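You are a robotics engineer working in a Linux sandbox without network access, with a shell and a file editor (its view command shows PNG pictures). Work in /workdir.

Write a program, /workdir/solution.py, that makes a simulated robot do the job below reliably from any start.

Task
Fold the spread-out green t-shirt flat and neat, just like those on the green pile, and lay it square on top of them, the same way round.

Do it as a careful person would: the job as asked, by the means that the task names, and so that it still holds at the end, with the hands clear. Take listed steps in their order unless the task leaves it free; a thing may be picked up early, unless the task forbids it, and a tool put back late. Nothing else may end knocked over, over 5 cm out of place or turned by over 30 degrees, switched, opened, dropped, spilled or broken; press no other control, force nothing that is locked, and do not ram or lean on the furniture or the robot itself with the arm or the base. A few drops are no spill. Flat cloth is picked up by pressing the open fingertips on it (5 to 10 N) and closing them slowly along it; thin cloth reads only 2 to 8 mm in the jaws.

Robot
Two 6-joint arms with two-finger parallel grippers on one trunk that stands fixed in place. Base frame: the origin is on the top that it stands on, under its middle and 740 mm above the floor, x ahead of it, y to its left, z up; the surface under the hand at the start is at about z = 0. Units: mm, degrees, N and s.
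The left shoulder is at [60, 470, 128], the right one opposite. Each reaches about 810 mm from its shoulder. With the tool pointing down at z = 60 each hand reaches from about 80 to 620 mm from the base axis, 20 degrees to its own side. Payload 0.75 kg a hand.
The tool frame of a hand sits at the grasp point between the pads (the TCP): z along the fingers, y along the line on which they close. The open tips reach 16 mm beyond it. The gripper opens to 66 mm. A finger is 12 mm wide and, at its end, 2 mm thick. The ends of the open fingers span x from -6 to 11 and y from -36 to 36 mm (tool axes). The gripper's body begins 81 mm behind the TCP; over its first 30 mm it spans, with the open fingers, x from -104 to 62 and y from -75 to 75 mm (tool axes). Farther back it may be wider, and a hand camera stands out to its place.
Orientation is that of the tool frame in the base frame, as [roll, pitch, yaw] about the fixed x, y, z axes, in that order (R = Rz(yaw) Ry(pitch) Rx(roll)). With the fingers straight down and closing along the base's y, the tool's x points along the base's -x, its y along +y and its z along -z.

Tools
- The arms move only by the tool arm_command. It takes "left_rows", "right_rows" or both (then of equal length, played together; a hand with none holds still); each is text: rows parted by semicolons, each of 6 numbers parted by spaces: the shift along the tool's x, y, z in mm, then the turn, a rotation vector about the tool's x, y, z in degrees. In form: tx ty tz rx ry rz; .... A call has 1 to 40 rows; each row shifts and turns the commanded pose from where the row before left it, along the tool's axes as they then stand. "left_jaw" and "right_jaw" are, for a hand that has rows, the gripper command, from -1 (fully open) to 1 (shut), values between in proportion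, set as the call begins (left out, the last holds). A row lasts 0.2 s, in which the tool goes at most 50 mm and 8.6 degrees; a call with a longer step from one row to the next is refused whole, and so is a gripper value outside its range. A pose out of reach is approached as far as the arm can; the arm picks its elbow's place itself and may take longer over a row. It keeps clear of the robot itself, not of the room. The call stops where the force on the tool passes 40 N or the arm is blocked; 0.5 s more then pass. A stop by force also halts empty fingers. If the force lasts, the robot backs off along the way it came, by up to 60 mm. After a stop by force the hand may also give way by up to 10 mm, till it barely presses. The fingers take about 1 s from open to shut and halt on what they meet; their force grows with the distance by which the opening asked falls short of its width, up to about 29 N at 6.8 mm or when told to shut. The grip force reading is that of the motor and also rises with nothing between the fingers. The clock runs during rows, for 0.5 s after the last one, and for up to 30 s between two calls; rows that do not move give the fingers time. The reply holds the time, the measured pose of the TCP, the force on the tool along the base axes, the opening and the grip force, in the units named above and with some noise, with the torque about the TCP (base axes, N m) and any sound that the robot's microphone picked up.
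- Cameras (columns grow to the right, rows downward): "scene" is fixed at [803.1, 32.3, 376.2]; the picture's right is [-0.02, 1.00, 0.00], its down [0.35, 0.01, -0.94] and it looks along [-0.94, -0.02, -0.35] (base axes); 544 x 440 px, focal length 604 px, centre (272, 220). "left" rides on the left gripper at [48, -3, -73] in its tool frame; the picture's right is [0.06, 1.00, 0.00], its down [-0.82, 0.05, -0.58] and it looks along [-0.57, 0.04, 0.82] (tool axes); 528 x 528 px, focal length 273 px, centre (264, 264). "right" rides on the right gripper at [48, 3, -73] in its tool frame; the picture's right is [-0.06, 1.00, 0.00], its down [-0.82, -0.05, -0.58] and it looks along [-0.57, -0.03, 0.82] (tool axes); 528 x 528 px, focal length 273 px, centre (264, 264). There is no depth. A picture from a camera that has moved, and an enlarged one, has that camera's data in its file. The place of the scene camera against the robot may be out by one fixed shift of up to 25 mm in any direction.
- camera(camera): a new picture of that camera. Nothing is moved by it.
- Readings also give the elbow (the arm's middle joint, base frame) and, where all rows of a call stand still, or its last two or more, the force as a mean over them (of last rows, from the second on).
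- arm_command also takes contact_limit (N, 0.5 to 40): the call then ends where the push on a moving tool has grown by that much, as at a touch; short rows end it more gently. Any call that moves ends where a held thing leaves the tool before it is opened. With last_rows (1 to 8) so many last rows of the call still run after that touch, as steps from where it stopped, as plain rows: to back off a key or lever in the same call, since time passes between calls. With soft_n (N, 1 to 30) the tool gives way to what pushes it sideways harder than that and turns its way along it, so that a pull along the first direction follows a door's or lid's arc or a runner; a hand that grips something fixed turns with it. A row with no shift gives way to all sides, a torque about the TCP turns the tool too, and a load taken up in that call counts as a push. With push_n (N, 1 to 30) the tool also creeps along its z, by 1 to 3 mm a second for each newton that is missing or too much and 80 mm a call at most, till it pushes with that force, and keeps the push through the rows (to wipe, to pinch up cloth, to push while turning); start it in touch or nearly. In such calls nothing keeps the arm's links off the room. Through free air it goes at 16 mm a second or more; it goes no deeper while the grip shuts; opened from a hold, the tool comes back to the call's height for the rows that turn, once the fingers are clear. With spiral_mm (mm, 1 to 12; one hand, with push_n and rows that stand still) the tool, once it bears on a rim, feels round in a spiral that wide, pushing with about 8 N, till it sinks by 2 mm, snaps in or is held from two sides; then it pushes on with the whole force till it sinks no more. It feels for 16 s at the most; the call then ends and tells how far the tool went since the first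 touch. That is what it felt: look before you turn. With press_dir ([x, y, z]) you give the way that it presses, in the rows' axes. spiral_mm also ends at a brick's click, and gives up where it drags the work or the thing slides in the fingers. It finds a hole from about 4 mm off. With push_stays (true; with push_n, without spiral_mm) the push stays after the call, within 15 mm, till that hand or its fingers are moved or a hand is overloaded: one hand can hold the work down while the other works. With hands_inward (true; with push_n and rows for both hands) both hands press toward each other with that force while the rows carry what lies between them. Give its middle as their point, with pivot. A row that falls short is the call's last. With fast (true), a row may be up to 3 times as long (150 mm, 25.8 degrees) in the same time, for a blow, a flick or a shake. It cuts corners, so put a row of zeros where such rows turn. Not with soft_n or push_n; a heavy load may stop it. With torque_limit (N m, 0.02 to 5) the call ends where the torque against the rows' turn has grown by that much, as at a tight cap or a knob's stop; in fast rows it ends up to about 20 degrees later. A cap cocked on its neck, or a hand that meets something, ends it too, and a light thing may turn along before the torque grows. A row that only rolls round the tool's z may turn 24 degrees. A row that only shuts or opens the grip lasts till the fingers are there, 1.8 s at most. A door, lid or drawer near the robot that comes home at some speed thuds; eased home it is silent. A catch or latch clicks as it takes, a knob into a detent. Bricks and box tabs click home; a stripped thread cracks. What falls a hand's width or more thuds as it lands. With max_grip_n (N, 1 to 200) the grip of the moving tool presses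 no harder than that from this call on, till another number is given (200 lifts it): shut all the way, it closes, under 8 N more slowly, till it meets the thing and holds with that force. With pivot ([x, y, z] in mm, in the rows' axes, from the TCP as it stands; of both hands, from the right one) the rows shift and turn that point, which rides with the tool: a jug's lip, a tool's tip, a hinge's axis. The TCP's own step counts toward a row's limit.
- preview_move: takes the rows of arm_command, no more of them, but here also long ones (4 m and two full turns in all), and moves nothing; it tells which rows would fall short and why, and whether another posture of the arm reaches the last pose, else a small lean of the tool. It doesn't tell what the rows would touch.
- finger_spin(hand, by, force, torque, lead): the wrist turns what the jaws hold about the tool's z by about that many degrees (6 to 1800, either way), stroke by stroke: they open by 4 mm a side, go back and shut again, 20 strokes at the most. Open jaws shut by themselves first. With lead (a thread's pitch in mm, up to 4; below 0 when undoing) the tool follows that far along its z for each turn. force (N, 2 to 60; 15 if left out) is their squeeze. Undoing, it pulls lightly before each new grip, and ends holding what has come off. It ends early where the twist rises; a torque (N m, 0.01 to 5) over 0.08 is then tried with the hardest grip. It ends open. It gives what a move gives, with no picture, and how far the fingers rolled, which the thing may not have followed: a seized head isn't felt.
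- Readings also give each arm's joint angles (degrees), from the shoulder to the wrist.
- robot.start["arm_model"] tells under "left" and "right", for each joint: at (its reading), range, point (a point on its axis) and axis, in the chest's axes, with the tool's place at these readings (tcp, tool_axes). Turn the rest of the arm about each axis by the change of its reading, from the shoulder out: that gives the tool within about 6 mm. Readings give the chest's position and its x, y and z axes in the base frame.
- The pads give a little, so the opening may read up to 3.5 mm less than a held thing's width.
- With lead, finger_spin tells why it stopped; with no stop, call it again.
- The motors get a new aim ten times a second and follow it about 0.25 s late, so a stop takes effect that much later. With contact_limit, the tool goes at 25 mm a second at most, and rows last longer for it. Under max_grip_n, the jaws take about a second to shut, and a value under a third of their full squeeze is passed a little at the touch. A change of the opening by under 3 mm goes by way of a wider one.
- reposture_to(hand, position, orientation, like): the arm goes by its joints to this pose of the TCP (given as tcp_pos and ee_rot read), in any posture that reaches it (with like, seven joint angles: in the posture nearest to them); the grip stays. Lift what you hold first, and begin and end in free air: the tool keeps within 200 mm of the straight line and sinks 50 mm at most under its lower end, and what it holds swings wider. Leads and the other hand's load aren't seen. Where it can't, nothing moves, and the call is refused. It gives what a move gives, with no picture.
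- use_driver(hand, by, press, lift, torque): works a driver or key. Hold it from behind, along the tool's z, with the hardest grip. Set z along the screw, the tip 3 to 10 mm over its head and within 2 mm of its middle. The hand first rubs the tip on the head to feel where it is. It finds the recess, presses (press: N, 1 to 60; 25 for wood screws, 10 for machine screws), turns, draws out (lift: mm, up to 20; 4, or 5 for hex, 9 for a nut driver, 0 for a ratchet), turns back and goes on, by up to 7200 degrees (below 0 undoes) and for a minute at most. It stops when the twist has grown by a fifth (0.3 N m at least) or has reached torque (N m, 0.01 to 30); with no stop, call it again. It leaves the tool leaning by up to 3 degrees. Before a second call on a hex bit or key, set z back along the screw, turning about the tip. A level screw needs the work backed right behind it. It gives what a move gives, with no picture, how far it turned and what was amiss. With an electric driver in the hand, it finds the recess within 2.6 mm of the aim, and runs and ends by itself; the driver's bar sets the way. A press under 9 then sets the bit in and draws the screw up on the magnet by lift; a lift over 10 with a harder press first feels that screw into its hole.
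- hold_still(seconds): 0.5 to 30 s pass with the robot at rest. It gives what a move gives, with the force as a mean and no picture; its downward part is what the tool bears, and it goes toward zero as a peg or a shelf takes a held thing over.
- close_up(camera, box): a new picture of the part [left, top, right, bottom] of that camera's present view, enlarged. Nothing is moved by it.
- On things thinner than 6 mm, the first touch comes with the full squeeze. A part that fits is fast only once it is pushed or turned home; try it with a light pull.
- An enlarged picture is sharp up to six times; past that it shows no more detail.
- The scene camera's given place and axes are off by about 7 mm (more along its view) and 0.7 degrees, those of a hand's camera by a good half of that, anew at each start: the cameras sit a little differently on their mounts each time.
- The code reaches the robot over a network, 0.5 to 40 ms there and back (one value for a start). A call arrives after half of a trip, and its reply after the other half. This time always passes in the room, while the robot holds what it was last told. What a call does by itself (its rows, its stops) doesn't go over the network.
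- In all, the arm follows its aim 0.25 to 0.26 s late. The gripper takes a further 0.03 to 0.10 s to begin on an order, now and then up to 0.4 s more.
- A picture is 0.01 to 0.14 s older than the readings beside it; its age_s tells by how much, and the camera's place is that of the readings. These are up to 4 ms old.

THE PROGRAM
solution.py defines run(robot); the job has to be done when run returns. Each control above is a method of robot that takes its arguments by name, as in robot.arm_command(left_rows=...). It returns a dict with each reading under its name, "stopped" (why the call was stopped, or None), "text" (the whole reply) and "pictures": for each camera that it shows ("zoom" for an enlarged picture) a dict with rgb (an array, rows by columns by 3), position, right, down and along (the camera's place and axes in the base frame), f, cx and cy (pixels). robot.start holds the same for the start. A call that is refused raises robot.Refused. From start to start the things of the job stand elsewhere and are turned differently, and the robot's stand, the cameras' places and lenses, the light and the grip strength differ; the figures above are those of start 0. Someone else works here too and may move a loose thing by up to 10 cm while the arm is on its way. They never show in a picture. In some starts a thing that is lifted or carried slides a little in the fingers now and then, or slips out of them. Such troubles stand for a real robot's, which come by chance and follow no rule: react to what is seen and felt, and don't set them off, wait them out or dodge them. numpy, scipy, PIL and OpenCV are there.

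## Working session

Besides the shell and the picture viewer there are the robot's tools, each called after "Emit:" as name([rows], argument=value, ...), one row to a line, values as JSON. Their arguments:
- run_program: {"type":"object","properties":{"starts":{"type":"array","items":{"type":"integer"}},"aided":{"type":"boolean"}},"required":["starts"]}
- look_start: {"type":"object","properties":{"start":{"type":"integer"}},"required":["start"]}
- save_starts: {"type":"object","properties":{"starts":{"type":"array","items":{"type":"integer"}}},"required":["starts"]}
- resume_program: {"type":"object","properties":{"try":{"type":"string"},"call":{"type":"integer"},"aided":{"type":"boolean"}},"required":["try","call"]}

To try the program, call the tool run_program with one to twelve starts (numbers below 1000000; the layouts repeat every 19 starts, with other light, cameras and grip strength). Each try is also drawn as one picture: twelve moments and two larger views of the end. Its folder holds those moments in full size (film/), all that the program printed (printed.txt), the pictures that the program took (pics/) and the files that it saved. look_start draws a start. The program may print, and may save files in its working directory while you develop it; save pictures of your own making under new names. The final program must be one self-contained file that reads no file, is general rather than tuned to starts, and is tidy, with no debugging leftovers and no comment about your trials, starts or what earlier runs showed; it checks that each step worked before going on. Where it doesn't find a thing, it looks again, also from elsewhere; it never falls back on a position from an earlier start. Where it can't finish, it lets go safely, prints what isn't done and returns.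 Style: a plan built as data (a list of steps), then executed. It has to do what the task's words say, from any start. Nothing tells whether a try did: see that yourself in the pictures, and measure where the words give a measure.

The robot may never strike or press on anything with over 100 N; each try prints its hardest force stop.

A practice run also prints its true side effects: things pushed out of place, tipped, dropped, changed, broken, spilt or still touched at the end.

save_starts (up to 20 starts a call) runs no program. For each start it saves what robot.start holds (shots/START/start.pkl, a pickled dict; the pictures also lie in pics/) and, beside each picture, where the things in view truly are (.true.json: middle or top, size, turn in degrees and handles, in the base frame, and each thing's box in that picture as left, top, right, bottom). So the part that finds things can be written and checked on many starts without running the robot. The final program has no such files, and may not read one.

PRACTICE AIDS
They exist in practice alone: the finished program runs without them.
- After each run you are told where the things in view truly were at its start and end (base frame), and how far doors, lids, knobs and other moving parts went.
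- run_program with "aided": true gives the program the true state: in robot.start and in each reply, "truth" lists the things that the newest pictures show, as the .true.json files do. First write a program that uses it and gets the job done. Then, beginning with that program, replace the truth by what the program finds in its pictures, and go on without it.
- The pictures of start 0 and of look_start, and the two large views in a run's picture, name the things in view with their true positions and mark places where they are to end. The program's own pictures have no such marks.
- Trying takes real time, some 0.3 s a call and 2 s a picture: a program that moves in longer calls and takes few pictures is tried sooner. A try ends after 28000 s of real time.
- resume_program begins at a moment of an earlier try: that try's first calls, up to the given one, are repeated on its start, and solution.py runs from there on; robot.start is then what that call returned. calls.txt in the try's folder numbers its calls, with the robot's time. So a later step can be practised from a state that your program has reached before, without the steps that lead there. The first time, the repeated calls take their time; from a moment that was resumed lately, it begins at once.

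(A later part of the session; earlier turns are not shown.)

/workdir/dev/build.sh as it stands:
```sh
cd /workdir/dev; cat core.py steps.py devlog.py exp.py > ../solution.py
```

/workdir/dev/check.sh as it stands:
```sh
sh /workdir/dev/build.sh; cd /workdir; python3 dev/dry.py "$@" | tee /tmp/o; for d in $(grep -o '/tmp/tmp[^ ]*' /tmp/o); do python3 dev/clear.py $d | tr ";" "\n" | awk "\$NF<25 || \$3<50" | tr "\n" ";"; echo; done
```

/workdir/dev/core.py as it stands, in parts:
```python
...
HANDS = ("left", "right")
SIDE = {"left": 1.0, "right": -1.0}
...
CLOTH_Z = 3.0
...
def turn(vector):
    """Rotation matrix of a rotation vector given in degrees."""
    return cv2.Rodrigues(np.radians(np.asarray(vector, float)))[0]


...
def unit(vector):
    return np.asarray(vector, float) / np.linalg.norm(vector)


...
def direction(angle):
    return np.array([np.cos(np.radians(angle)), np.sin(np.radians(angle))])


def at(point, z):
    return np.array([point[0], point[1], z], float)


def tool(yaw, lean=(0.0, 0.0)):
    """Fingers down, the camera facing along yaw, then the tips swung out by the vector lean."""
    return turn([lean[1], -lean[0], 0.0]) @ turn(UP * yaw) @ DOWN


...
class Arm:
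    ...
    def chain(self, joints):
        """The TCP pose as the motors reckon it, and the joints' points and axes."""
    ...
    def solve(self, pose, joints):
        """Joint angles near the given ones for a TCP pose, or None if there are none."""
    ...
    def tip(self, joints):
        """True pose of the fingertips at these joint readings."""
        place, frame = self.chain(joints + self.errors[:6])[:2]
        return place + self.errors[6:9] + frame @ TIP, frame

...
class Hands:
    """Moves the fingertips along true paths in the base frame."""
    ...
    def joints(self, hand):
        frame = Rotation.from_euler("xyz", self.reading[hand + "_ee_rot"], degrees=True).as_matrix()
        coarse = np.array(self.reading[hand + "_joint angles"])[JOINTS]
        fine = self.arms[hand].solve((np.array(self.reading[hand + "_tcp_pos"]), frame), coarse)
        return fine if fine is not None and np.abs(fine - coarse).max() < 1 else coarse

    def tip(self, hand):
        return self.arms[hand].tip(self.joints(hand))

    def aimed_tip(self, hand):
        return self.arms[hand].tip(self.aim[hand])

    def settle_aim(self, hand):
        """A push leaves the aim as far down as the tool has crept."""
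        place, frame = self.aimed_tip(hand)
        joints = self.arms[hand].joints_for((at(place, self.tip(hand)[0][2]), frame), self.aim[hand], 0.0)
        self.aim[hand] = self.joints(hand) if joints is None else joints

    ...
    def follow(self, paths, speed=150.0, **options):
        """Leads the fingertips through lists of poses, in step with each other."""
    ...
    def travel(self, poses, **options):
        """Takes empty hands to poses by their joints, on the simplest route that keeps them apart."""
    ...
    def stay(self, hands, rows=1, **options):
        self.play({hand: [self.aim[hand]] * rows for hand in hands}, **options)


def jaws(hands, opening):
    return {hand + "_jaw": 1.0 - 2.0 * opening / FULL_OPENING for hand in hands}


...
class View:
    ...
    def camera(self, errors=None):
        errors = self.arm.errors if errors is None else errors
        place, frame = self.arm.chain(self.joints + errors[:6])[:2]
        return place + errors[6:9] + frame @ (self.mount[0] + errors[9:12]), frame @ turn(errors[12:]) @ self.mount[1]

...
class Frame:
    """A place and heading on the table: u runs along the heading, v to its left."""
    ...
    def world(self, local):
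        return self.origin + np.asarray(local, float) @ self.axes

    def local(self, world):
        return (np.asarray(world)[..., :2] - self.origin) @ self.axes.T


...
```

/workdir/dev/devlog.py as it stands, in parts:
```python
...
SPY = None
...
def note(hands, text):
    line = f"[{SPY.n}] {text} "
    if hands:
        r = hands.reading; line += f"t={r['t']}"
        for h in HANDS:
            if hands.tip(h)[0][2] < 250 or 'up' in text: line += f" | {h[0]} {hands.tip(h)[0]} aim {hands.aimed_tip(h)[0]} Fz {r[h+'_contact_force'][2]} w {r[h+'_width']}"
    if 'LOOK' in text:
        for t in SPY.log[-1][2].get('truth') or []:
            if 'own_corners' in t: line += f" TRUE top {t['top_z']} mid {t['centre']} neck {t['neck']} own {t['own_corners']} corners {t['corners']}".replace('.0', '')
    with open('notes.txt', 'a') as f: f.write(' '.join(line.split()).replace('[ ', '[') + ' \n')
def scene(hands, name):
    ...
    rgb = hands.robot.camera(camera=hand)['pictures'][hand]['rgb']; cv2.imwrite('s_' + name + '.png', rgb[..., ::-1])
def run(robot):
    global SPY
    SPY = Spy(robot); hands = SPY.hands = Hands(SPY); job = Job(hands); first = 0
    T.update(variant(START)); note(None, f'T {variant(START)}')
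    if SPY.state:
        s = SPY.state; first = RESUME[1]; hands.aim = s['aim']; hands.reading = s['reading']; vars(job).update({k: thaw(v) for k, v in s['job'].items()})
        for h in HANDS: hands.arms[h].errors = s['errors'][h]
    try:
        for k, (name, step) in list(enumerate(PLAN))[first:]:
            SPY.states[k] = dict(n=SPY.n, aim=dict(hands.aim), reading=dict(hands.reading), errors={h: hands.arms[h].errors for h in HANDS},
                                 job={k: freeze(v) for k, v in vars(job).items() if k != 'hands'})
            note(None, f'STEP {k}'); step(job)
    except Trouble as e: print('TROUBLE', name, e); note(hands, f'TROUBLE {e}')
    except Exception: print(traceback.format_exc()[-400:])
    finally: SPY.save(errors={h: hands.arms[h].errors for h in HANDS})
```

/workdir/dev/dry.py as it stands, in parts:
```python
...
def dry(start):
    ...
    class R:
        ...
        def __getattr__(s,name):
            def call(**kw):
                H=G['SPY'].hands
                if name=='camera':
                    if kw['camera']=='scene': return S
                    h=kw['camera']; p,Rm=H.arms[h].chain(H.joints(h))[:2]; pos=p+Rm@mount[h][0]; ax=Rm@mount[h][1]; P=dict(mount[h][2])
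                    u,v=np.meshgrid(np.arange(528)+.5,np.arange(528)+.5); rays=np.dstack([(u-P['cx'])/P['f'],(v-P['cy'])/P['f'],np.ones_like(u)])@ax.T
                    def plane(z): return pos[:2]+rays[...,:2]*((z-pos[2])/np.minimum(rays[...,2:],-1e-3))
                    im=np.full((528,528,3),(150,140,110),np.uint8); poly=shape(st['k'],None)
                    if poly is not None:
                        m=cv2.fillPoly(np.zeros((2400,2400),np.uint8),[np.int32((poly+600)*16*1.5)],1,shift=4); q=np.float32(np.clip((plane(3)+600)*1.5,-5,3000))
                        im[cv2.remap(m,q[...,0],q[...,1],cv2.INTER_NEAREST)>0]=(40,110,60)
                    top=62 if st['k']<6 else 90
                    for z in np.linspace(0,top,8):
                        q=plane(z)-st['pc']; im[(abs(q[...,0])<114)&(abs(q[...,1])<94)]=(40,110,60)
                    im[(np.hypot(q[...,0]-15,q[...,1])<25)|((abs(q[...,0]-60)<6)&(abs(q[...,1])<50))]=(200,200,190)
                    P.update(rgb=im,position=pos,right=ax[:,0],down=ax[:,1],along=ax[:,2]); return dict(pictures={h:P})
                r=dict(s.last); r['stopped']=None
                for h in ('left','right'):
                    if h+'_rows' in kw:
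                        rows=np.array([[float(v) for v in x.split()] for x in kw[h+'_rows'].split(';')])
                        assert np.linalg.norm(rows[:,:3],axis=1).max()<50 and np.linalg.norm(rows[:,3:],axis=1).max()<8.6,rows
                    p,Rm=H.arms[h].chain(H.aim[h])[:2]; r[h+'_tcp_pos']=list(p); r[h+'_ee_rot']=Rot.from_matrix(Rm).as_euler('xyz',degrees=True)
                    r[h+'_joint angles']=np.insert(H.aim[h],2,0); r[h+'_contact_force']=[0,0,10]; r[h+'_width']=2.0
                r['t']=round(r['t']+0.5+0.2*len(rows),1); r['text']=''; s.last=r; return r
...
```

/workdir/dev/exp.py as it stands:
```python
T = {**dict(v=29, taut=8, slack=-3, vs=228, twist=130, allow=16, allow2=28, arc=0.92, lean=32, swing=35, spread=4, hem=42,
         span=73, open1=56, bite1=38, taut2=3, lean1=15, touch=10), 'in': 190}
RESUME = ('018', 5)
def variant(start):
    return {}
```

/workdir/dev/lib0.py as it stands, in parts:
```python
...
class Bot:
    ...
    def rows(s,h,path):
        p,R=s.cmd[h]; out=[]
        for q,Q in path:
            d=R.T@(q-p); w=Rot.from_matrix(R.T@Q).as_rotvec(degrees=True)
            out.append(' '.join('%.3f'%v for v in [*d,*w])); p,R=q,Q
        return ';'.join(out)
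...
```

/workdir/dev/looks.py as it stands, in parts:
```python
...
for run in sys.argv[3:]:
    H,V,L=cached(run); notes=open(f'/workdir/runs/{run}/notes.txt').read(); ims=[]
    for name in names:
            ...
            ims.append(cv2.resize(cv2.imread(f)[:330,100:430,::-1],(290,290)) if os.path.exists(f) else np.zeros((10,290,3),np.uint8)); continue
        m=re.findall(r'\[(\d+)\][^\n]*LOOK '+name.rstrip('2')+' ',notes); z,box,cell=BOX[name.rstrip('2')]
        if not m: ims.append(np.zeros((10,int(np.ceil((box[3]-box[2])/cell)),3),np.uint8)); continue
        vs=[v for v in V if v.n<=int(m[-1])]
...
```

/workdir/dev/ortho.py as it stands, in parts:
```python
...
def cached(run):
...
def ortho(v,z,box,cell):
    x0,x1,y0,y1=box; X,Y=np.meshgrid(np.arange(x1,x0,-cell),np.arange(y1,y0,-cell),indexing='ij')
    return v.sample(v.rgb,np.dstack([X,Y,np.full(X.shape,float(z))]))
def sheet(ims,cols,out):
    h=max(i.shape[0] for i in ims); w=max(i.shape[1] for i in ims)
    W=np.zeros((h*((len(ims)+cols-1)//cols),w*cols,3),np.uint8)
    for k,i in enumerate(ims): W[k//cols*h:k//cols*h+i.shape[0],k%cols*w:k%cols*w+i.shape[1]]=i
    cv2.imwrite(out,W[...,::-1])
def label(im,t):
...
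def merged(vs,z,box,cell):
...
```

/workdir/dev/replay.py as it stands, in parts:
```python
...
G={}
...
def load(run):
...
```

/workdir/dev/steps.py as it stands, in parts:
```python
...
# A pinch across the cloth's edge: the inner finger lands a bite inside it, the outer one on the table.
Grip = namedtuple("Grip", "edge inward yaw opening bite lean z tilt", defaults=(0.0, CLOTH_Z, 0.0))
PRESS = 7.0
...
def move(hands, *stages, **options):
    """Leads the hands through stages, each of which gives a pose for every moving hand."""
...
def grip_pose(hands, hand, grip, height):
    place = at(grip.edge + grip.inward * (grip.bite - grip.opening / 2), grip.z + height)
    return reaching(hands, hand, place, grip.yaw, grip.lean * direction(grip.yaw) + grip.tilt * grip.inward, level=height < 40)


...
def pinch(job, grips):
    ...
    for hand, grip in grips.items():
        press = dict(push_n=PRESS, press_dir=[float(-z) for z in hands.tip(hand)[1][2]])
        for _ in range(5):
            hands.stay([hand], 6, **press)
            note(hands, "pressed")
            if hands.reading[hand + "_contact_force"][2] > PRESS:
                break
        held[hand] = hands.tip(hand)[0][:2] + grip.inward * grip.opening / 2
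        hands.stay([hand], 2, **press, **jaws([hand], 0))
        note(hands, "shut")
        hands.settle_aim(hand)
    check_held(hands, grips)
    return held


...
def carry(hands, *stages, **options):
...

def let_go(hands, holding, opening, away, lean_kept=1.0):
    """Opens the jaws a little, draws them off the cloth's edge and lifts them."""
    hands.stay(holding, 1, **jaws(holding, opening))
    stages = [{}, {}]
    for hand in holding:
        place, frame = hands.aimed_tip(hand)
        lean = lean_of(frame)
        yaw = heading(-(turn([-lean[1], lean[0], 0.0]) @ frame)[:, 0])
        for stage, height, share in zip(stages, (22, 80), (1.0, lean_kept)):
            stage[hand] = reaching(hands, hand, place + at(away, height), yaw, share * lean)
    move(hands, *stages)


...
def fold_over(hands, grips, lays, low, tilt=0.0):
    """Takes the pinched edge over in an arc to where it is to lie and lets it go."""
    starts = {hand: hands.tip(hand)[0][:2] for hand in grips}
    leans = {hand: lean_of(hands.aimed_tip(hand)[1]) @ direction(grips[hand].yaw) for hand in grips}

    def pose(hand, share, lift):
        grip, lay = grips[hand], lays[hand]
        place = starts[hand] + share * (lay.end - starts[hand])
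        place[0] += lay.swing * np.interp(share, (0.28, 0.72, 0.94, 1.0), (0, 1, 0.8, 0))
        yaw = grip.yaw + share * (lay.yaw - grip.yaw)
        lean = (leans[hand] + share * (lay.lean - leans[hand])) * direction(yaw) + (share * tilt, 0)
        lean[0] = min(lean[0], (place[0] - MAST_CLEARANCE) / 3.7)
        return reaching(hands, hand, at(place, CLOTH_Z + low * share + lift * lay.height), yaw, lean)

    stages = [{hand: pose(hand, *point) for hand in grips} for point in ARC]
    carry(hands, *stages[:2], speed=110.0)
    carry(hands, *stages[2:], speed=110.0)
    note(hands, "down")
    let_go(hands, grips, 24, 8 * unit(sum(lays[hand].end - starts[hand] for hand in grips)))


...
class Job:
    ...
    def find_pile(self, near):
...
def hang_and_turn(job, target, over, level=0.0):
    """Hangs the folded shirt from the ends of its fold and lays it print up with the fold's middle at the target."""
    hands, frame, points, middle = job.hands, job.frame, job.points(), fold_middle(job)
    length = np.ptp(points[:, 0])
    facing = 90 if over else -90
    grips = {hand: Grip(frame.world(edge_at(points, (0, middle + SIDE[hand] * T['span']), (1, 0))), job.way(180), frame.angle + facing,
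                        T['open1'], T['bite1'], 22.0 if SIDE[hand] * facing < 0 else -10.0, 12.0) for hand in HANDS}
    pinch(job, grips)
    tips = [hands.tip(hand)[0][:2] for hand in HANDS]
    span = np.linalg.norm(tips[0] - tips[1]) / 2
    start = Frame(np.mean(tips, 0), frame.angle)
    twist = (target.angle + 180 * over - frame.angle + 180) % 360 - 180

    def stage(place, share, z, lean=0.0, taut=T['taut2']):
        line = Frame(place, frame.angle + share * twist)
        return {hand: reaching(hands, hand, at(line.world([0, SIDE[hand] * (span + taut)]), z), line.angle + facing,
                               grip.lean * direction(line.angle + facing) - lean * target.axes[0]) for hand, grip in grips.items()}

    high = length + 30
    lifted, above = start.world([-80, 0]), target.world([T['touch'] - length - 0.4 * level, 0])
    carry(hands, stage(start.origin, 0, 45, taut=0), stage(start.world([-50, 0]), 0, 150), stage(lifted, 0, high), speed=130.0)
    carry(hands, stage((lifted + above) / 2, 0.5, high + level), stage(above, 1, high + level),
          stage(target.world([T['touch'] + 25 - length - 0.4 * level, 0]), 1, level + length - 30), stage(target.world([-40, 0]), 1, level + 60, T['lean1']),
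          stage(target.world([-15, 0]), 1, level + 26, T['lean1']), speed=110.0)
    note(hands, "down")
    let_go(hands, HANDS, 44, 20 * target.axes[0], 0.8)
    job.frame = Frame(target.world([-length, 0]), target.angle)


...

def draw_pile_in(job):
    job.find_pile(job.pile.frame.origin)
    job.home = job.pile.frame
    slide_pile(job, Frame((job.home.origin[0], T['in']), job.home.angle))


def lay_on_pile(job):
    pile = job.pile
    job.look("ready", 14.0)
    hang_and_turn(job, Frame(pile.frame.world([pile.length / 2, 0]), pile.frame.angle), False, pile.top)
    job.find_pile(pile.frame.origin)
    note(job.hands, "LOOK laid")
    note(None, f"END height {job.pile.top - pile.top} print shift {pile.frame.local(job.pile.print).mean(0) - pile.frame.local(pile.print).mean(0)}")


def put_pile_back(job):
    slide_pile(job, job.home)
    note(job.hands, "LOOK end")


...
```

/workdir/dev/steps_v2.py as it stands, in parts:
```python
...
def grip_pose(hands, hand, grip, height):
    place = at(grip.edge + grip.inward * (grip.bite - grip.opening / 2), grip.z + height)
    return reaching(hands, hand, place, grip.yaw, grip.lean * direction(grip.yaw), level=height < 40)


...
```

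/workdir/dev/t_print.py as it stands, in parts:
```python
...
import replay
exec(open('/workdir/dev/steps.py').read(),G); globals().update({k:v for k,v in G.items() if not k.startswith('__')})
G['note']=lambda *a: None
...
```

```bash
cd /workdir && cat > dev/lag2.py <<'E'
import sys; sys.path.insert(0,'/workdir/dev')
from replay import *
import glob
for run in sys.argv[1:]:
    L=pickle.load(open(f'/workdir/runs/{run}/log.pkl','rb'))
    class R: start=L['start']
    H=Hands(R()); D={h:[] for h in HANDS}
    for i,(name,kw,rep,am) in enumerate(L['log']):
        if name!='arm_command' or 'push_n' in kw: continue
        H.reading=rep
        for h in HANDS:
            if h+'_rows' not in kw: continue
            r=np.array([float(v) for v in kw[h+'_rows'].split(';')[-1].split()])
            if np.abs(r).max()<0.5: continue
            p,Rm=H.arms[h].chain(am[h])[:2]; R0=Rm@turn(r[3:]).T; q0=H.arms[h].solve((p-R0@r[:3],R0),am[h])
            D[h].append(np.r_[am[h]-q0,H.joints(h)-am[h],i+1])
    for h in HANDS:
        A=np.array(D[h]); s=''
        for j in range(6):
            p=A[A[:,j]>0.2,6+j]; n=A[A[:,j]<-0.2,6+j]
            s+=f' | j{j+1} +:{np.median(p):5.2f}({p.std():.2f}) -:{np.median(n):5.2f}({n.std():.2f})'
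        print(run[4:],h[0],s)
        if len(sys.argv)==2:
            for a in A[A[:,-1]>119]: print('   ',int(a[-1]),a[:6],a[6:12])
E
python3 dev/lag2.py 018_start1 018_start2 018_start3 018_start7; python3 dev/lag2.py 028_start0 | tail -22
```

```text
start1 l  | j1 +:-0.12(0.22) -:-0.01(0.28) | j2 +: 0.18(0.36) -: 0.96(0.58) | j3 +: 0.35(0.61) -: 1.26(0.80) | j4 +:-0.21(0.37) -: 0.34(0.30) | j5 +:-0.67(0.50) -:-0.28(0.56) | j6 +:-0.14(0.38) -: 0.21(0.45)
start1 r  | j1 +:-0.30(0.33) -:-0.19(0.39) | j2 +:-0.02(0.50) -: 0.88(0.71) | j3 +: 0.41(0.83) -: 1.34(1.00) | j4 +: 0.10(0.37) -: 0.67(0.48) | j5 +:-1.11(0.79) -:-0.36(0.91) | j6 +:-0.55(0.50) -:-0.07(0.53)
start2 l  | j1 +:-0.03(0.34) -:-0.09(0.44) | j2 +:-0.06(0.38) -: 0.66(0.69) | j3 +: 0.76(0.85) -: 1.61(1.04) | j4 +:-0.25(0.45) -: 0.42(0.31) | j5 +:-0.84(0.75) -:-0.53(0.74) | j6 +:-0.40(0.58) -: 0.03(0.62)
start2 r  | j1 +:-0.07(0.26) -: 0.17(0.87) | j2 +: 0.01(0.64) -: 0.85(0.85) | j3 +: 0.34(1.01) -: 1.80(0.91) | j4 +:-0.30(0.49) -: 0.23(0.13) | j5 +:-0.94(0.69) -: 0.07(0.81) | j6 +:-0.34(0.39) -: 0.09(0.96)
start3 l  | j1 +:-0.04(0.22) -: 0.20(0.32) | j2 +: 0.10(0.36) -: 0.84(0.62) | j3 +: 0.47(0.59) -: 1.56(0.75) | j4 +:-0.29(0.29) -: 0.34(0.24) | j5 +:-0.62(0.43) -:-0.17(0.39) | j6 +:-0.22(0.35) -: 0.19(0.35)
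start3 r  | j1 +:-0.11(0.38) -:-0.00(0.24) | j2 +: 0.14(0.45) -: 0.91(0.70) | j3 +: 0.63(0.81) -: 0.98(1.00) | j4 +:-0.22(0.29) -: 0.36(0.31) | j5 +:-0.86(0.73) -:-0.30(0.76) | j6 +:-0.01(0.46) -: 0.42(0.47)
start7 l  | j1 +: 0.10(0.33) -: 0.02(0.41) | j2 +:-0.42(0.40) -: 0.63(0.69) | j3 +: 1.20(0.66) -: 2.66(1.22) | j4 +:-0.40(0.51) -: 0.36(0.26) | j5 +:-0.95(0.74) -:-0.41(0.66) | j6 +:-0.24(0.42) -: 0.10(0.72)
start7 r  | j1 +:-0.02(0.33) -: 0.13(0.12) | j2 +: 0.23(0.42) -: 1.09(0.58) | j3 +: 0.09(0.70) -: 1.07(0.85) | j4 +:-0.27(0.34) -: 0.37(0.24) | j5 +:-0.82(0.65) -: 0.17(0.60) | j6 +:-0.20(0.36) -: 0.31(0.38)
    178 [-1.3 -1.1  1.8 -0.6 -1.1 -0.8] [-0.4  1.7  0.2  0.4 -0.7 -0.6]
    179 [ 0.2 -0.8 -3.6 -0.1  4.2 -1.3] [-0.7  1.6  1.5 -0.1 -1.1 -0.2]
    180 [-0.5 -1.2 -1.3  4.9 -2.2 -0.8] [-0.5  1.5  1.7 -0.3 -0.4 -0.4]
    182 [-6.5 -2.9 -1.7  7.2  3.  -4.2] [-0.8  1.3  1.5 -0.4 -0.2 -1.1]
    184 [ 0.2  0.  -0.1 -3.1  0.5 -8.4] [-1.2  0.3  1.3  1.  -1.4 -0.1]
start0 r  | j1 +: 0.28(0.36) -: 0.40(0.54) | j2 +:-0.11(0.46) -: 0.56(0.60) | j3 +: 0.88(0.81) -: 2.08(0.96) | j4 +:-0.18(0.48) -: 0.47(0.28) | j5 +:-0.98(0.65) -:-0.50(0.70) | j6 +:-0.43(0.40) -: 0.14(0.69)
    120 [ 0.9 -0.3 -3.7 -0.5  3.8  1.6] [ 0.8  0.2  2.9  0.2 -1.5 -0.2]
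    121 [ 0.1  4.1 -4.4  0.   0.3 -0. ] [ 0.4 -0.3  2.1  0.1 -1.   0.3]
    123 [-0.8 -2.9 -1.   2.   1.1 -1.6] [ 0.8  1.   2.9 -0.  -1.4  0.7]
    125 [ -1.4  -1.7   0.7  -0.3  -0.3 -10. ] [ 0.7  0.2  2.4  0.4 -1.1  0.6]
    128 [ 6.6 -3.6  4.3 -1.8  2.4  5.8] [ 0.6  0.4  1.1  0.6 -0.7  0.2]
    131 [-1.6  0.   0.2  1.   0.   1.6] [ 0.4 -0.2  1.5 -0.  -1.  -0.7]
    148 [ 0.8  0.4 -0.7 -0.8 -0.3 -2.2] [ 0.4 -0.8  2.6  0.4 -0.8  0.6]
    151 [ 6.6 -3.6  4.3 -1.8  2.4  5.8] [ 0.7  0.   1.8  0.6 -1.2  0.3]
    154 [-4.   0.1  0.4  2.5  0.1  3.9] [ 0.5 -0.4  1.3 -0.1 -1.1 -0.9]
    156 [ 3.1  5.1 -3.9  0.9 -1.7 11. ] [ 0.9 -0.8  3.5 -0.3 -1.5 -0.3]
    159 [ 0.1  1.6 -0.3 -0.  -0.7 -0.1] [ 0.5 -0.7  2.9 -0.  -1.5 -0.2]
    160 [-0.3  1.9 -2.5 -0.   1.1 -0.2] [ 0.8 -0.9  3.6  0.2 -2.  -0.4]
    165 [-0.5 -1.6 -1.2  0.2  1.2 -0.1] [ 0.8  0.5  3.4 -0.1 -1.4 -0.1]
    166 [-0.7  2.2 -0.1  2.4 -3.1 -3.5] [ 1.9 -1.   2.5  1.4 -0.6 -1.6]
    168 [ 0.6 -2.4 -0.2 -4.  -0.6  3.3] [ 0.6  1.5  2.7  0.9 -0.8 -1.2]
    169 [-0.9 -2.2  1.6 -1.4  2.9 -7. ] [ 0.5  0.5  1.1  0.2 -1.  -0.1]
```

```bash
cd /workdir && python3 - <<'E'
p='dev/steps.py'; s=open(p).read()
s=s.replace('''def let_go(hands''','''def steer(hands, *stages, **options):
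    """Carries with both hands from stage to stage, making up for how far the soft arms trail sideways."""
    for stage in stages:
        lags = np.array([hands.aimed_tip(hand)[0] - hands.tip(hand)[0] for hand in HANDS])[:, :2]
        across = unit((stage["left"][0] - stage["right"][0])[:2])
        lags = np.clip(lags - np.outer((lags - lags.mean(0)) @ across, across), -25, 25)
        carry(hands, {hand: (stage[hand][0] + at(lag, 0), stage[hand][1]) for hand, lag in zip(HANDS, lags)}, **options)
        note(hands, "steered")


def let_go(hands''')
a=s.index("    carry(hands, stage((lifted + above) / 2"); b=s.index('    note(hands, "down")\n    let_go(hands, HANDS, 44')
s=s[:a]+'''    carry(hands, stage((lifted + above) / 2, 0.5, high + level), stage(above, 1, high + level), speed=110.0)
    steer(hands, stage(above, 1, high + level - 10), stage(target.world([T['touch'] + 25 - length - 0.4 * level, 0]), 1, level + length - 30),
          stage(target.world([-40, 0]), 1, level + 60, T['lean1']), stage(target.world([T['last'], 0]), 1, level + 26, T['lean1'], T['taut3']), speed=110.0)
'''+s[b:]
open(p,'w').write(s)
p='dev/devlog.py'; s=open(p).read()
s=s.replace('''    with open('notes.txt', 'a')''','''        tr = SPY.log[-1][2].get('truth') or []; sh = [t for t in tr if 'own_corners' in t]; pl = [t for t in tr if 'size' in t]
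        if sh and pl and sh[0]['centre'][2] > 45:
            p = max(pl, key=lambda t: t['centre'][2]); f = Frame(p['centre'][:2], (p['yaw'] + 180) % 180 - 90); t = sh[0]
            line = f"[{SPY.n}] {text} ONPILE top {t['top_z']} pile {p['centre'][:2]} {f.angle} neck {f.local(t['neck']).round()} corners {f.local(t['corners']).round().tolist()} hem {f.local(t['own_corners'][:2]).round().tolist()}".replace('.0', '').replace(', ', ' ')
    with open('notes.txt', 'a')''')
open(p,'w').write(s)
p='dev/exp.py'; s=open(p).read()
s=s.replace("touch=10)","touch=10, last=-15, taut3=-2)").replace("RESUME = ('018', 5)","RESUME = ('028', 7)")
open(p,'w').write(s)
E
sh dev/check.sh 0; ls runs/028_start0/film
```

```text
0 /tmp/tmp08u153ko_start0 [193] LOOK end t=295.2
 58: pole 47 arms 89; 79: pole 47 arms 90; 90: pole 362 arms 10; 93: pole 371 arms 11; 94: pole 372 arms 15; 95: pole 372 arms 18; 96: pole 372 arms 18; 97: pole 372 arms 18; 98: pole 372 arms 18; 99: pole 322 arms 14; 100: pole 89 arms 6; 101: pole 89 arms 7; 102: pole 81 arms 7; 103: pole 120 arms 13; 128: pole 68 arms 18;
00_155s.png
01_164s.png
02_175s.png
03_185s.png
04_195s.png
05_206s.png
06_239s.png
07_252s.png
08_269s.png
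09_284s.png
10_304s.png
11_304s.png
```

```bash
cd /workdir && python3 - <<'E'
p='dev/devlog.py'; s=open(p).read()
s=s.replace('''def run(robot):''','''def profile(job, name):
    c = job.pile.frame.origin; side = 1 if c[1] > 300 else -1
    job.hands.travel({'left': (at(c - [0, side * 260], 230), tool(side * 90, (0, side * 30)))})
    job.hands.travel({'left': (at(c - [0, side * 240], 130), tool(side * 90, (0, side * 30)))})
    rgb = job.hands.robot.close_up(camera='left', box=[144, 144, 384, 384])['pictures']['zoom']['rgb']; cv2.imwrite('s_' + name + '.png', rgb[..., ::-1])
    job.hands.travel({'left': (at(c - [0, side * 260], 230), tool(side * 90, (0, side * 30)))})
def run(robot):''')
open(p,'w').write(s)
p='dev/steps.py'; s=open(p).read()
s=s.replace('''    note(job.hands, "LOOK laid")
''','''    note(job.hands, "LOOK laid")
    profile(job, "laid")
''')
open(p,'w').write(s)
p='dev/dry.py'; s=open(p).read()
s=s.replace("                if name=='camera':\n","                if name=='close_up': return dict(pictures=dict(zoom=S['pictures']['left']))\n                if name=='camera':\n")
open(p,'w').write(s)
E
sh dev/check.sh 0 3
```

```text
0 /tmp/tmpbcf6wvbm_start0 [197] LOOK end t=305.7
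3 /tmp/tmpj4j4u8zt_start3 [197] LOOK end t=309.7
 58: pole 47 arms 89; 79: pole 47 arms 90; 90: pole 362 arms 10; 93: pole 371 arms 11; 94: pole 372 arms 15; 95: pole 372 arms 18; 96: pole 372 arms 18; 97: pole 372 arms 18; 98: pole 372 arms 18; 99: pole 322 arms 14; 100: pole 89 arms 6; 101: pole 89 arms 7; 102: pole 81 arms 7; 103: pole 120 arms 13; 128: pole 68 arms 18;
 58: pole 47 arms 88; 79: pole 47 arms 90; 90: pole 362 arms 11; 93: pole 371 arms 11; 94: pole 371 arms 16; 95: pole 372 arms 19; 96: pole 372 arms 19; 97: pole 372 arms 19; 98: pole 372 arms 19; 99: pole 324 arms 15; 100: pole 91 arms 7; 101: pole 91 arms 8; 102: pole 83 arms 8; 103: pole 123 arms 14; 128: pole 68 arms 17;
```

Emit:
resume_program(try="028_start0", call=147, aided=true)

```text
start 0: the program ran to its end; ended at 317 s after 46 calls; force stops 0; side effects: none; picture: runs/029_start0/film.png
truly, at the start (base frame, mm): green t-shirt middle [319.0, 12.0, 2.0], its own corners (two of the hem, then the upper outer ends) [[81.0, 170.0, 2.0], [94.0, -163.0, 2.0], [443.0, -235.0, 3.0], [424.0, 269.0, 3.0]], the middle of its top edge [522.0, 20.0, 2.0], 100% lying open; folded green t-shirt middle [374.0, 409.0, 52.0], turned 90.0 degrees; folded green t-shirt middle [368.0, 415.0, 31.0], turned 91.0 degrees; folded green t-shirt middle [365.0, 411.0, 10.0], turned 89.0 degrees
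truly, at the end (base frame, mm): green t-shirt middle [378.0, 403.0, 77.0], its own corners (two of the hem, then the upper outer ends) [[292.0, 342.0, 74.0], [299.0, 458.0, 72.0], [337.0, 374.0, 78.0], [321.0, 392.0, 77.0]], the middle of its top edge [266.0, 398.0, 64.0], 28% lying open; folded green t-shirt middle [358.0, 405.0, 52.0], turned 88.0 degrees; folded green t-shirt middle [354.0, 410.0, 31.0], turned 88.0 degrees; folded green t-shirt middle [352.0, 410.0, 10.0], turned 88.0 degrees
```

```bash
cd /workdir && grep -E "steered|down|pile|LOOK|pushed|END" runs/029_start0/notes.txt | cut -c1-250; python3 dev/see.py 029_start0 slaid z-5 z-4 z-1
```

```text
[153] LOOK ready t=240.4 TRUE top 37 mid [250, -44, 15] neck [248, -151, 2] own [[369, -117, 8], [182, -122, 8], [281, -73, 6], [243, -103, 15]] corners [[343, 42, 28], [155, 46, 26], [166, -149, 10], [362, -141, 20]] 
[167] steered t=266.2 
[168] steered t=267.4 | l [274.7 269.5 241.7] aim [275.2 266.4 245. ] Fz 3.5 w 6.2 | r [282. 119.7 235.7] aim [299.5 116.7 245. ] Fz -1.5 w 6.0 
[169] steered t=269.9 | l [439.4 273.1 106.7] aim [443.6 272. 116. ] Fz -1.9 w 6.2 | r [447.2 127.7 100.5] aim [467.3 122.3 116. ] Fz -0.3 w 6.0 
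[170] steered t=271.1 | l [468.2 271.7 72.7] aim [472.5 268. 82. ] Fz 1.0 w 6.2 | r [472.2 138.7 77.4] aim [494.5 128.2 82. ] Fz 5.7 w 6.0 
[170] down t=271.1 | l [468.2 271.7 72.7] aim [472.5 268. 82. ] Fz 1.0 w 6.2 | r [472.2 138.7 77.4] aim [494.5 128.2 82. ] Fz 5.7 w 6.0 
[178] pile [383.7 198.2] 7.0 223 193 92.0 
[178] LOOK laid ONPILE top 102 pile [369 198] 2 neck [-90. -12.] corners [[119 -87] [110 90] [-95 78] [-74 -100]] hem [[-63 -67] [-61 50]] 
[182] END height 36.0 print shift [-8.8 6.6] 
[186] pushed t=306.9 | l [381.5 309.8 5.1] aim [384.7 306.8 18.4] Fz -3.8 w 66.0 
[193] pile [373.6 405.2] 1.4 224 190 93.0 
[193] LOOK end ONPILE top 102 pile [358 405] -2 neck [-92. -10.] corners [[118 -89] [112 90] [-95 80] [-74 -100]] hem [[-64 -65] [-61 51]] 
ok
```

View /workdir/pics/t.png

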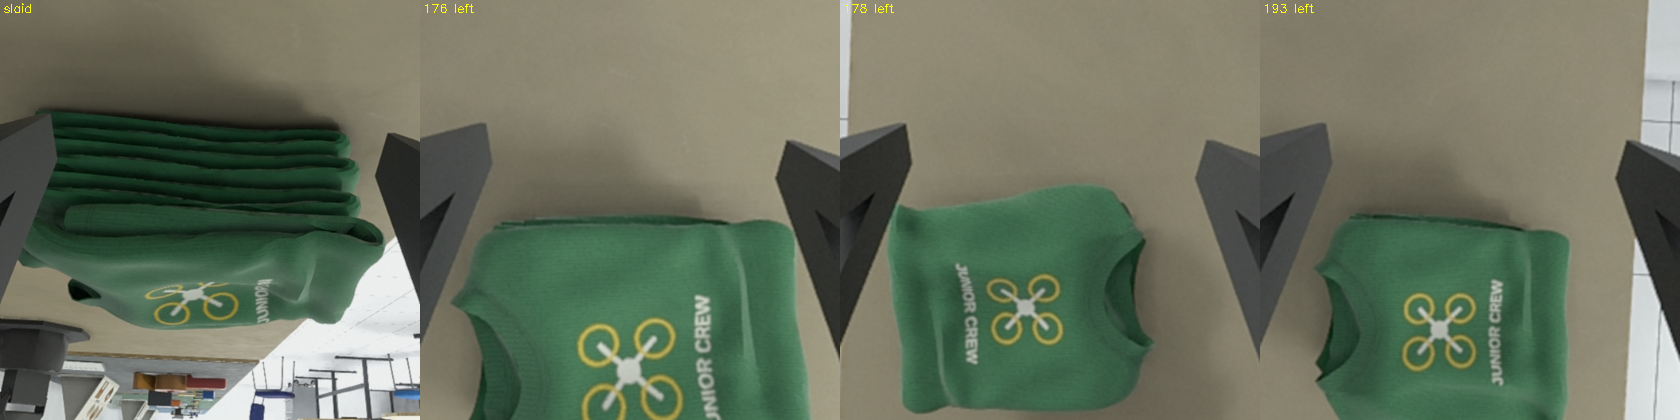

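```bash
cd /workdir && python3 - <<'E'
p='dev/steps.py'; s=open(p).read()
s=s.replace('''Grip = namedtuple("Grip", "edge inward yaw opening bite lean z tilt", defaults=(0.0, CLOTH_Z, 0.0))''','''Grip = namedtuple("Grip", "edge inward yaw opening bite lean z scoop", defaults=(0.0, CLOTH_Z, 0.0))''')
s=s.replace("grip.lean * direction(grip.yaw) + grip.tilt * grip.inward,","grip.lean * direction(grip.yaw),")
s=s.replace('''        hands.stay([hand], 2, **press, **jaws([hand], 0))
''','''        if grip.scoop:
            hands.settle_aim(hand)
            place, frame = hands.aimed_tip(hand)
            hands.follow({hand: [(place + at(grip.inward * grip.scoop * share, 0), frame) for share in (0.5, 1.0, 1.0, 1.0, 1.0)]}, **press, **jaws([hand], 0))
        else:
            hands.stay([hand], 2, **press, **jaws([hand], 0))
''')
s=s.replace("22.0 if SIDE[hand] * facing < 0 else -10.0, 12.0)","22.0 if SIDE[hand] * facing < 0 else -10.0, 12.0, T['scoop'])")
s=s.replace('''    note(hands, "down")
    let_go(hands, HANDS, 44, 20 * target.axes[0], 0.8)''','''    if T['wipe']:
        hands.stay(HANDS, 2, **jaws(HANDS, T['wopen']))
        move(hands, {hand: (hands.aimed_tip(hand)[0] + at(T['wipe'] * target.axes[0], 0), hands.aimed_tip(hand)[1]) for hand in HANDS}, speed=50.0)
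        note(hands, "wiped")
    let_go(hands, HANDS, 44, (0 if T['wipe'] else 20) * target.axes[0], 0.8)''')
s=s.replace('''        note(hands, "steered")
''','')
s=s.replace('''    if T['wipe']:''','''    note(hands, "down")
    if T['wipe']:''')
s=s.replace('''    job.find_pile(job.pile.frame.origin)
    job.home''','''    job.home''')
s=s.replace('''def put_pile_back(job):
''','''def put_pile_back(job):
    if T['stop']: return
''')
open(p,'w').write(s)
p='dev/exp.py'; s=open(p).read()
s=s.replace("taut3=-2)","taut3=-2, scoop=0, wipe=0, wopen=30, stop=1)").replace("RESUME = ('028', 7)","RESUME = ('018', 5)")
open(p,'w').write(s)
open('dev/set.sh','w').write('''cd /workdir/dev; sed -i "s/^    return .*/    return dict($1)/" exp.py; sh build.sh; date +%T\n''')
E
sh dev/set.sh "scoop=20, wipe=30"; sh dev/check.sh 0; sh dev/set.sh "bite1=26, open1=44"
```

```text
00:27:46
0 /tmp/tmpvotchwji_start0 [184] STEP 8
 58: pole 47 arms 89; 79: pole 47 arms 90; 90: pole 362 arms 10; 93: pole 371 arms 11; 94: pole 372 arms 15; 95: pole 372 arms 18; 96: pole 372 arms 18; 97: pole 372 arms 18; 98: pole 372 arms 18; 99: pole 322 arms 14; 100: pole 89 arms 6; 101: pole 89 arms 7; 102: pole 81 arms 7; 103: pole 120 arms 13; 130: pole 66 arms 19;
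00:28:02
```

Emit:
resume_program(try="018_start0", call=109, aided=true)

```text
start 0: the program ran to its end; ended at 285 s after 71 calls; force stops 0; side effects: ct pile was pushed out of place; picture: runs/030_start0/film.png
truly, at the start (base frame, mm): green t-shirt middle [319.0, 12.0, 2.0], its own corners (two of the hem, then the upper outer ends) [[81.0, 170.0, 2.0], [94.0, -163.0, 2.0], [443.0, -235.0, 3.0], [424.0, 269.0, 3.0]], the middle of its top edge [522.0, 20.0, 2.0], 100% lying open; folded green t-shirt middle [374.0, 409.0, 52.0], turned 90.0 degrees; folded green t-shirt middle [368.0, 415.0, 31.0], turned 91.0 degrees; folded green t-shirt middle [365.0, 411.0, 10.0], turned 89.0 degrees
truly, at the end (base frame, mm): green t-shirt middle [374.0, 195.0, 69.0], its own corners (two of the hem, then the upper outer ends) [[307.0, 99.0, 47.0], [299.0, 309.0, 34.0], [318.0, 175.0, 75.0], [299.0, 96.0, 31.0]], the middle of its top edge [256.0, 204.0, 64.0], 35% lying open; folded green t-shirt middle [369.0, 196.0, 52.0], turned 92.0 degrees; folded green t-shirt middle [362.0, 198.0, 31.0], turned 92.0 degrees; folded green t-shirt middle [359.0, 196.0, 10.0], turned 92.0 degrees
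```

```bash
cd /workdir && sh dev/set.sh "scoop=22, bite1=32, open1=50"
```

```text
00:39:18
```

Emit:
resume_program(try="018_start0", call=109, aided=true)

```text
start 0: the program ran to its end; ended at 284 s after 71 calls; force stops 0; side effects: ct pile was pushed out of place; picture: runs/031_start0/film.png
truly, at the start (base frame, mm): green t-shirt middle [319.0, 12.0, 2.0], its own corners (two of the hem, then the upper outer ends) [[81.0, 170.0, 2.0], [94.0, -163.0, 2.0], [443.0, -235.0, 3.0], [424.0, 269.0, 3.0]], the middle of its top edge [522.0, 20.0, 2.0], 100% lying open; folded green t-shirt middle [374.0, 409.0, 52.0], turned 90.0 degrees; folded green t-shirt middle [368.0, 415.0, 31.0], turned 91.0 degrees; folded green t-shirt middle [365.0, 411.0, 10.0], turned 89.0 degrees
truly, at the end (base frame, mm): green t-shirt middle [380.0, 197.0, 75.0], its own corners (two of the hem, then the upper outer ends) [[299.0, 125.0, 69.0], [295.0, 264.0, 65.0], [342.0, 162.0, 69.0], [319.0, 189.0, 68.0]], the middle of its top edge [265.0, 186.0, 64.0], 31% lying open; folded green t-shirt middle [369.0, 195.0, 52.0], turned 91.0 degrees; folded green t-shirt middle [363.0, 198.0, 31.0], turned 93.0 degrees; folded green t-shirt middle [359.0, 195.0, 10.0], turned 92.0 degrees
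```

```bash
cd /workdir; for r in 030 031; do grep -E "T \{|shut|down|LOOK|END|TROUBLE" runs/${r}_start0/notes.txt | cut -c1-200; done
```

```text
[109] T {'bite1': 26, 'open1': 44} 
[117] shut t=168.6 | l [286.6 77.8 7.9] aim [285.1 77.4 25. ] Fz 10.7 w 3.6 | r [289.5 -70.1 17.6] aim [297. -70.3 25. ] Fz 3.3 w 43.9 
[119] shut t=171.9 | l [286.5 77.9 7.7] aim [285.1 77.4 7.9] Fz 10.6 w 3.6 | r [286.4 -65.2 10. ] aim [297. -70.3 25. ] Fz 10.0 w 5.3 
[125] down t=184.0 | l [327.1 30.1 9.7] aim [330.4 27.5 26. ] Fz 0.5 w 2.9 | r [183.6 30.4 17.6] aim [191.3 34.9 26. ] Fz 0.9 w 4.8 
[134] LOOK turned t=198.7 TRUE top 36 mid [250, -60, 13] neck [232, -178, 2] own [[365, -133, 1], [157, -121, 8], [283, -96, 14], [250, -121, 9]] corners [[344, 27, 14], [158, 40, 17], [146, -170, 12]
[151] LOOK ready t=231.2 TRUE top 36 mid [250, -60, 13] neck [232, -178, 2] own [[365, -133, 1], [157, -121, 8], [283, -96, 14], [250, -121, 9]] corners [[344, 27, 14], [158, 40, 17], [146, -170, 12],
[160] shut t=245.5 | l [187.1 34.2 10.3] aim [184.7 34. 24.7] Fz 10.1 w 5.5 | r [331.3 30.1 16.3] aim [342.1 30.7 25. ] Fz 0.3 w 43.7 
[162] shut t=249.6 | l [187.2 34. 10.3] aim [184.7 34. 10.3] Fz 10.2 w 5.5 | r [333.1 32.8 6.8] aim [342.1 30.7 25. ] Fz 11.3 w 2.9 
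[168] down t=262.3 | l [467. 271.5 74.8] aim [471.3 268.4 83. ] Fz 3.0 w 5.3 | r [473. 132.7 74.4] aim [492.1 127.3 83. ] Fz 3.3 w 2.6 
[176] LOOK laid ONPILE top 93 pile [369 196] 2 neck [-113. 12.] corners [[106 -76] [105 95] [-102 109] [-82 -112]] hem [[-65 -95] [-66 115]] 
[180] END height 28.0 print shift [-21.5 10.1] 
[109] T {'scoop': 22, 'bite1': 32, 'open1': 50} 
[117] shut t=168.2 | l [265.6 78.1 8.1] aim [259.1 77.3 8.4] Fz 8.4 w 6.2 | r [288.1 -70.8 17.5] aim [294.5 -71.1 25. ] Fz 2.9 w 49.9 
[119] shut t=171.4 | l [265.5 78.3 8.1] aim [259.1 77.3 8.1] Fz 8.1 w 6.2 | r [273.9 -68.2 9.3] aim [272.5 -71.1 9.8] Fz 8.5 w 6.2 
[125] down t=183.4 | l [330.5 29.2 14.3] aim [332.2 27.9 26. ] Fz 1.9 w 5.8 | r [182. 29.7 17. ] aim [189.4 34.1 26. ] Fz 1.9 w 5.5 
[134] LOOK turned t=197.7 TRUE top 38 mid [255, -49, 13] neck [255, -165, 2] own [[381, -123, 6], [173, -124, 11], [292, -90, 6], [254, -104, 16]] corners [[376, -130, 13], [347, 39, 19], [160, 44, 17
[151] LOOK ready t=230.9 TRUE top 38 mid [255, -49, 13] neck [255, -165, 2] own [[381, -123, 6], [173, -124, 11], [292, -90, 6], [254, -104, 16]] corners [[376, -130, 13], [347, 39, 19], [160, 44, 17]
[160] shut t=245.3 | l [186.4 20.7 9.5] aim [181.7 14.9 9.9] Fz 10.6 w 6.2 | r [330.6 44.5 14.6] aim [341.9 43.9 25. ] Fz 0.4 w 49.7 
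[162] shut t=248.6 | l [186.6 20.4 9.5] aim [181.7 14.9 9.5] Fz 9.6 w 6.2 | r [331.3 28.7 8.4] aim [341.9 21.9 10.5] Fz 9.3 w 5.8 
[168] down t=261.0 | l [467.4 270.3 74.6] aim [470. 265.7 83. ] Fz 0.5 w 5.8 | r [471.4 133. 79.6] aim [491.4 125.5 83. ] Fz 4.7 w 5.0 
[176] LOOK laid ONPILE top 95 pile [369 195] 1 neck [-104. -7.] corners [[111 -84] [107 95] [-101 94] [-90 -106]] hem [[-71 -69] [-73 70]] 
[180] END height 34.0 print shift [-13.8 4.5] 
```

```bash
cd /workdir && cat > dev/ends.py <<'E'
"""ends.py RUN... : for each try the bundle, the turned bundle, the shirt on the pile from above (pile's true outline in red) and from the side."""
import sys; sys.path.insert(0,'/workdir/dev')
from ortho import *
import re,glob
os.path.exists('/workdir/pics/t.png') and os.remove('/workdir/pics/t.png')
S=205; rows=[]
runs=[os.path.basename(d) for a in sys.argv[1:] for d in sorted(glob.glob(f'/workdir/runs/{a}*' if '_' not in a else f'/workdir/runs/{a}'),key=lambda d:int(d.split('start')[1].split('_')[0]))]
def fit(im): return cv2.resize(np.ascontiguousarray(im),(S,S),interpolation=cv2.INTER_AREA)
for run in runs:
    H,V,L=cached(run); notes=open(f'/workdir/runs/{run}/notes.txt').read(); ims=[]
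    def upto(name):
        m=re.findall(r'\[(\d+)\][^\n]*LOOK '+name+' ',notes)
        return [v for v in V if v.n<=int(m[-1])] if m else None
    for name,z,box in (('bundle',18,(40,340,-150,150)),('turned',22,(105,405,-215,85))):
        vs=upto(name); im=np.zeros((S,S,3),np.uint8)
        if vs:
            if name=='bundle':
                m=re.findall(r'LOOK bundle.*?mid \[(\S+), (\S+),',notes)
                if m: y=float(m[-1][1]); box=(40,340,y-150,y+150)
            im=fit(merged(vs[-4:],z,box,1.2))
        ims.append(label(im,run[4:]+' '+name))
    vs=upto('laid'); im=np.zeros((S,S,3),np.uint8)
    if vs:
        m=re.findall(r'LOOK laid ONPILE top \S+ pile \[(\S+) (\S+)\] (\S+)',notes); c=[float(x) for x in m[-1]] if m else None
        if c is None: c=[float(x) for x in re.findall(r'pile \[\s*(\S+)\s+(\S+)\s*\] (\S+)',notes[:notes.rindex('LOOK laid')])[-2]]
        box=(c[0]-150,c[0]+150,c[1]-150,c[1]+150); a,b=(ortho(v,82,box,1.0) for v in vs[-2:])
        if vs[-2].camera()[0][1]<vs[-1].camera()[0][1]: a,b=b,a
        im=np.hstack([a[:,:150],b[:,150:]]); im=np.uint8(np.clip(im*(np.array([55,125,75])/np.median(vs[-1].rgb[vs[-1].cloth],0)),0,255))
        P=Frame(c[:2],c[2]).world(np.array([[1,1],[1,-1],[-1,-1],[-1,1]])*[114.5,94.5]); cv2.polylines(im,[np.int32(np.c_[box[3]-P[:,1],box[1]-P[:,0]])],True,(255,0,0),1); im=fit(im)
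    ims.append(im); f=f'/workdir/runs/{run}/s_laid.png'
    ims.append(fit(np.uint8(255*(cv2.imread(f)[::-1,::-1,::-1]/255.)**0.75)) if os.path.exists(f) else np.zeros((S,S,3),np.uint8))
    rows.append(np.hstack(ims))
sheet(rows,2 if len(rows)>1 else 1,'/workdir/pics/t.png'); print('ok')
E
python3 dev/ends.py 029 030 031
```

```text
ok
```

View /workdir/pics/t.png

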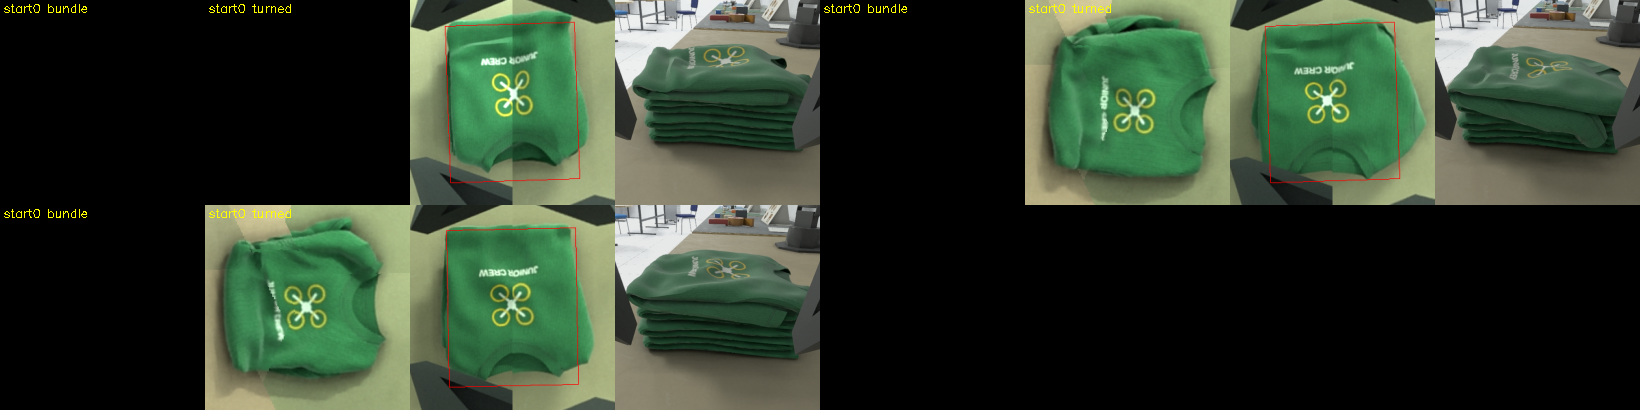

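```bash
cd /workdir && python3 - <<'E'
p='dev/steps.py'; s=open(p).read()
s=s.replace('''def draw_pile_in(job):
''','''def draw_pile_in(job):
    job.find_pile(job.pile.frame.origin)
''')
s=s.replace('''    note(job.hands, "LOOK laid")
    profile(job, "laid")
    note(None, f"END height {job.pile.top - pile.top} print shift {pile.frame.local(job.pile.print).mean(0) - pile.frame.local(pile.print).mean(0)}")
''','''    note(job.hands, "LOOK laid")
    profile(job, "laid")
    note(None, f"END height {job.pile.top - pile.top} print shift {pile.frame.local(job.pile.print).mean(0) - pile.frame.local(pile.print).mean(0)}")
    job.pile = pile
''')
open(p,'w').write(s)
p='dev/exp.py'; s=open(p).read()
s=s.replace("stop=1","stop=0")
open(p,'w').write(s)
E
sh dev/set.sh "scoop=22, bite1=33, open1=50) if start % 2 else dict(scoop=25, bite1=39, open1=56"; cat dev/exp.py; sh dev/check.sh 3 2>&1 | head -1
cat > dev/stat.py <<'E'
import sys,re,glob
for d in sorted(glob.glob(f'/workdir/runs/{sys.argv[1]}_start*'),key=lambda d:int(d.split('start')[1].split('_')[0])):
    N=open(d+'/notes.txt').read(); f=lambda p: re.findall(p,N)
    print('==',d.split('start')[1],f(r'T \{(.*)\}')[0].replace("'",''),'| tops',*f(r'TRUE top (\d+)'),'| w',*f(r'down t=.*? w (\S+) .* w (\S+)')[3:],'|',*f(r'END (.*)'),*f(r'TROUBLE (.*?) t='))
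    for x in f(r'LOOK laid ONPILE (.*)'): print('    ',re.sub(r'pile \[.*?\] \S+ ','',x))
    for k in sys.argv[2:]:
        for x in f(r'\] ('+k+r'.*)'): print('    ',x[:170].replace(', ',' '))
E
```

```text
00:51:48
T = {**dict(v=29, taut=8, slack=-3, vs=228, twist=130, allow=16, allow2=28, arc=0.92, lean=32, swing=35, spread=4, hem=42,
         span=73, open1=56, bite1=38, taut2=3, lean1=15, touch=10, last=-15, taut3=-2, scoop=0, wipe=0, wopen=30, stop=0), 'in': 190}
RESUME = ('018', 5)
def variant(start):
    return dict(scoop=22, bite1=33, open1=50) if start % 2 else dict(scoop=25, bite1=39, open1=56)
3 /tmp/tmp7n_54i23_start3 [197] LOOK end t=312.1
```

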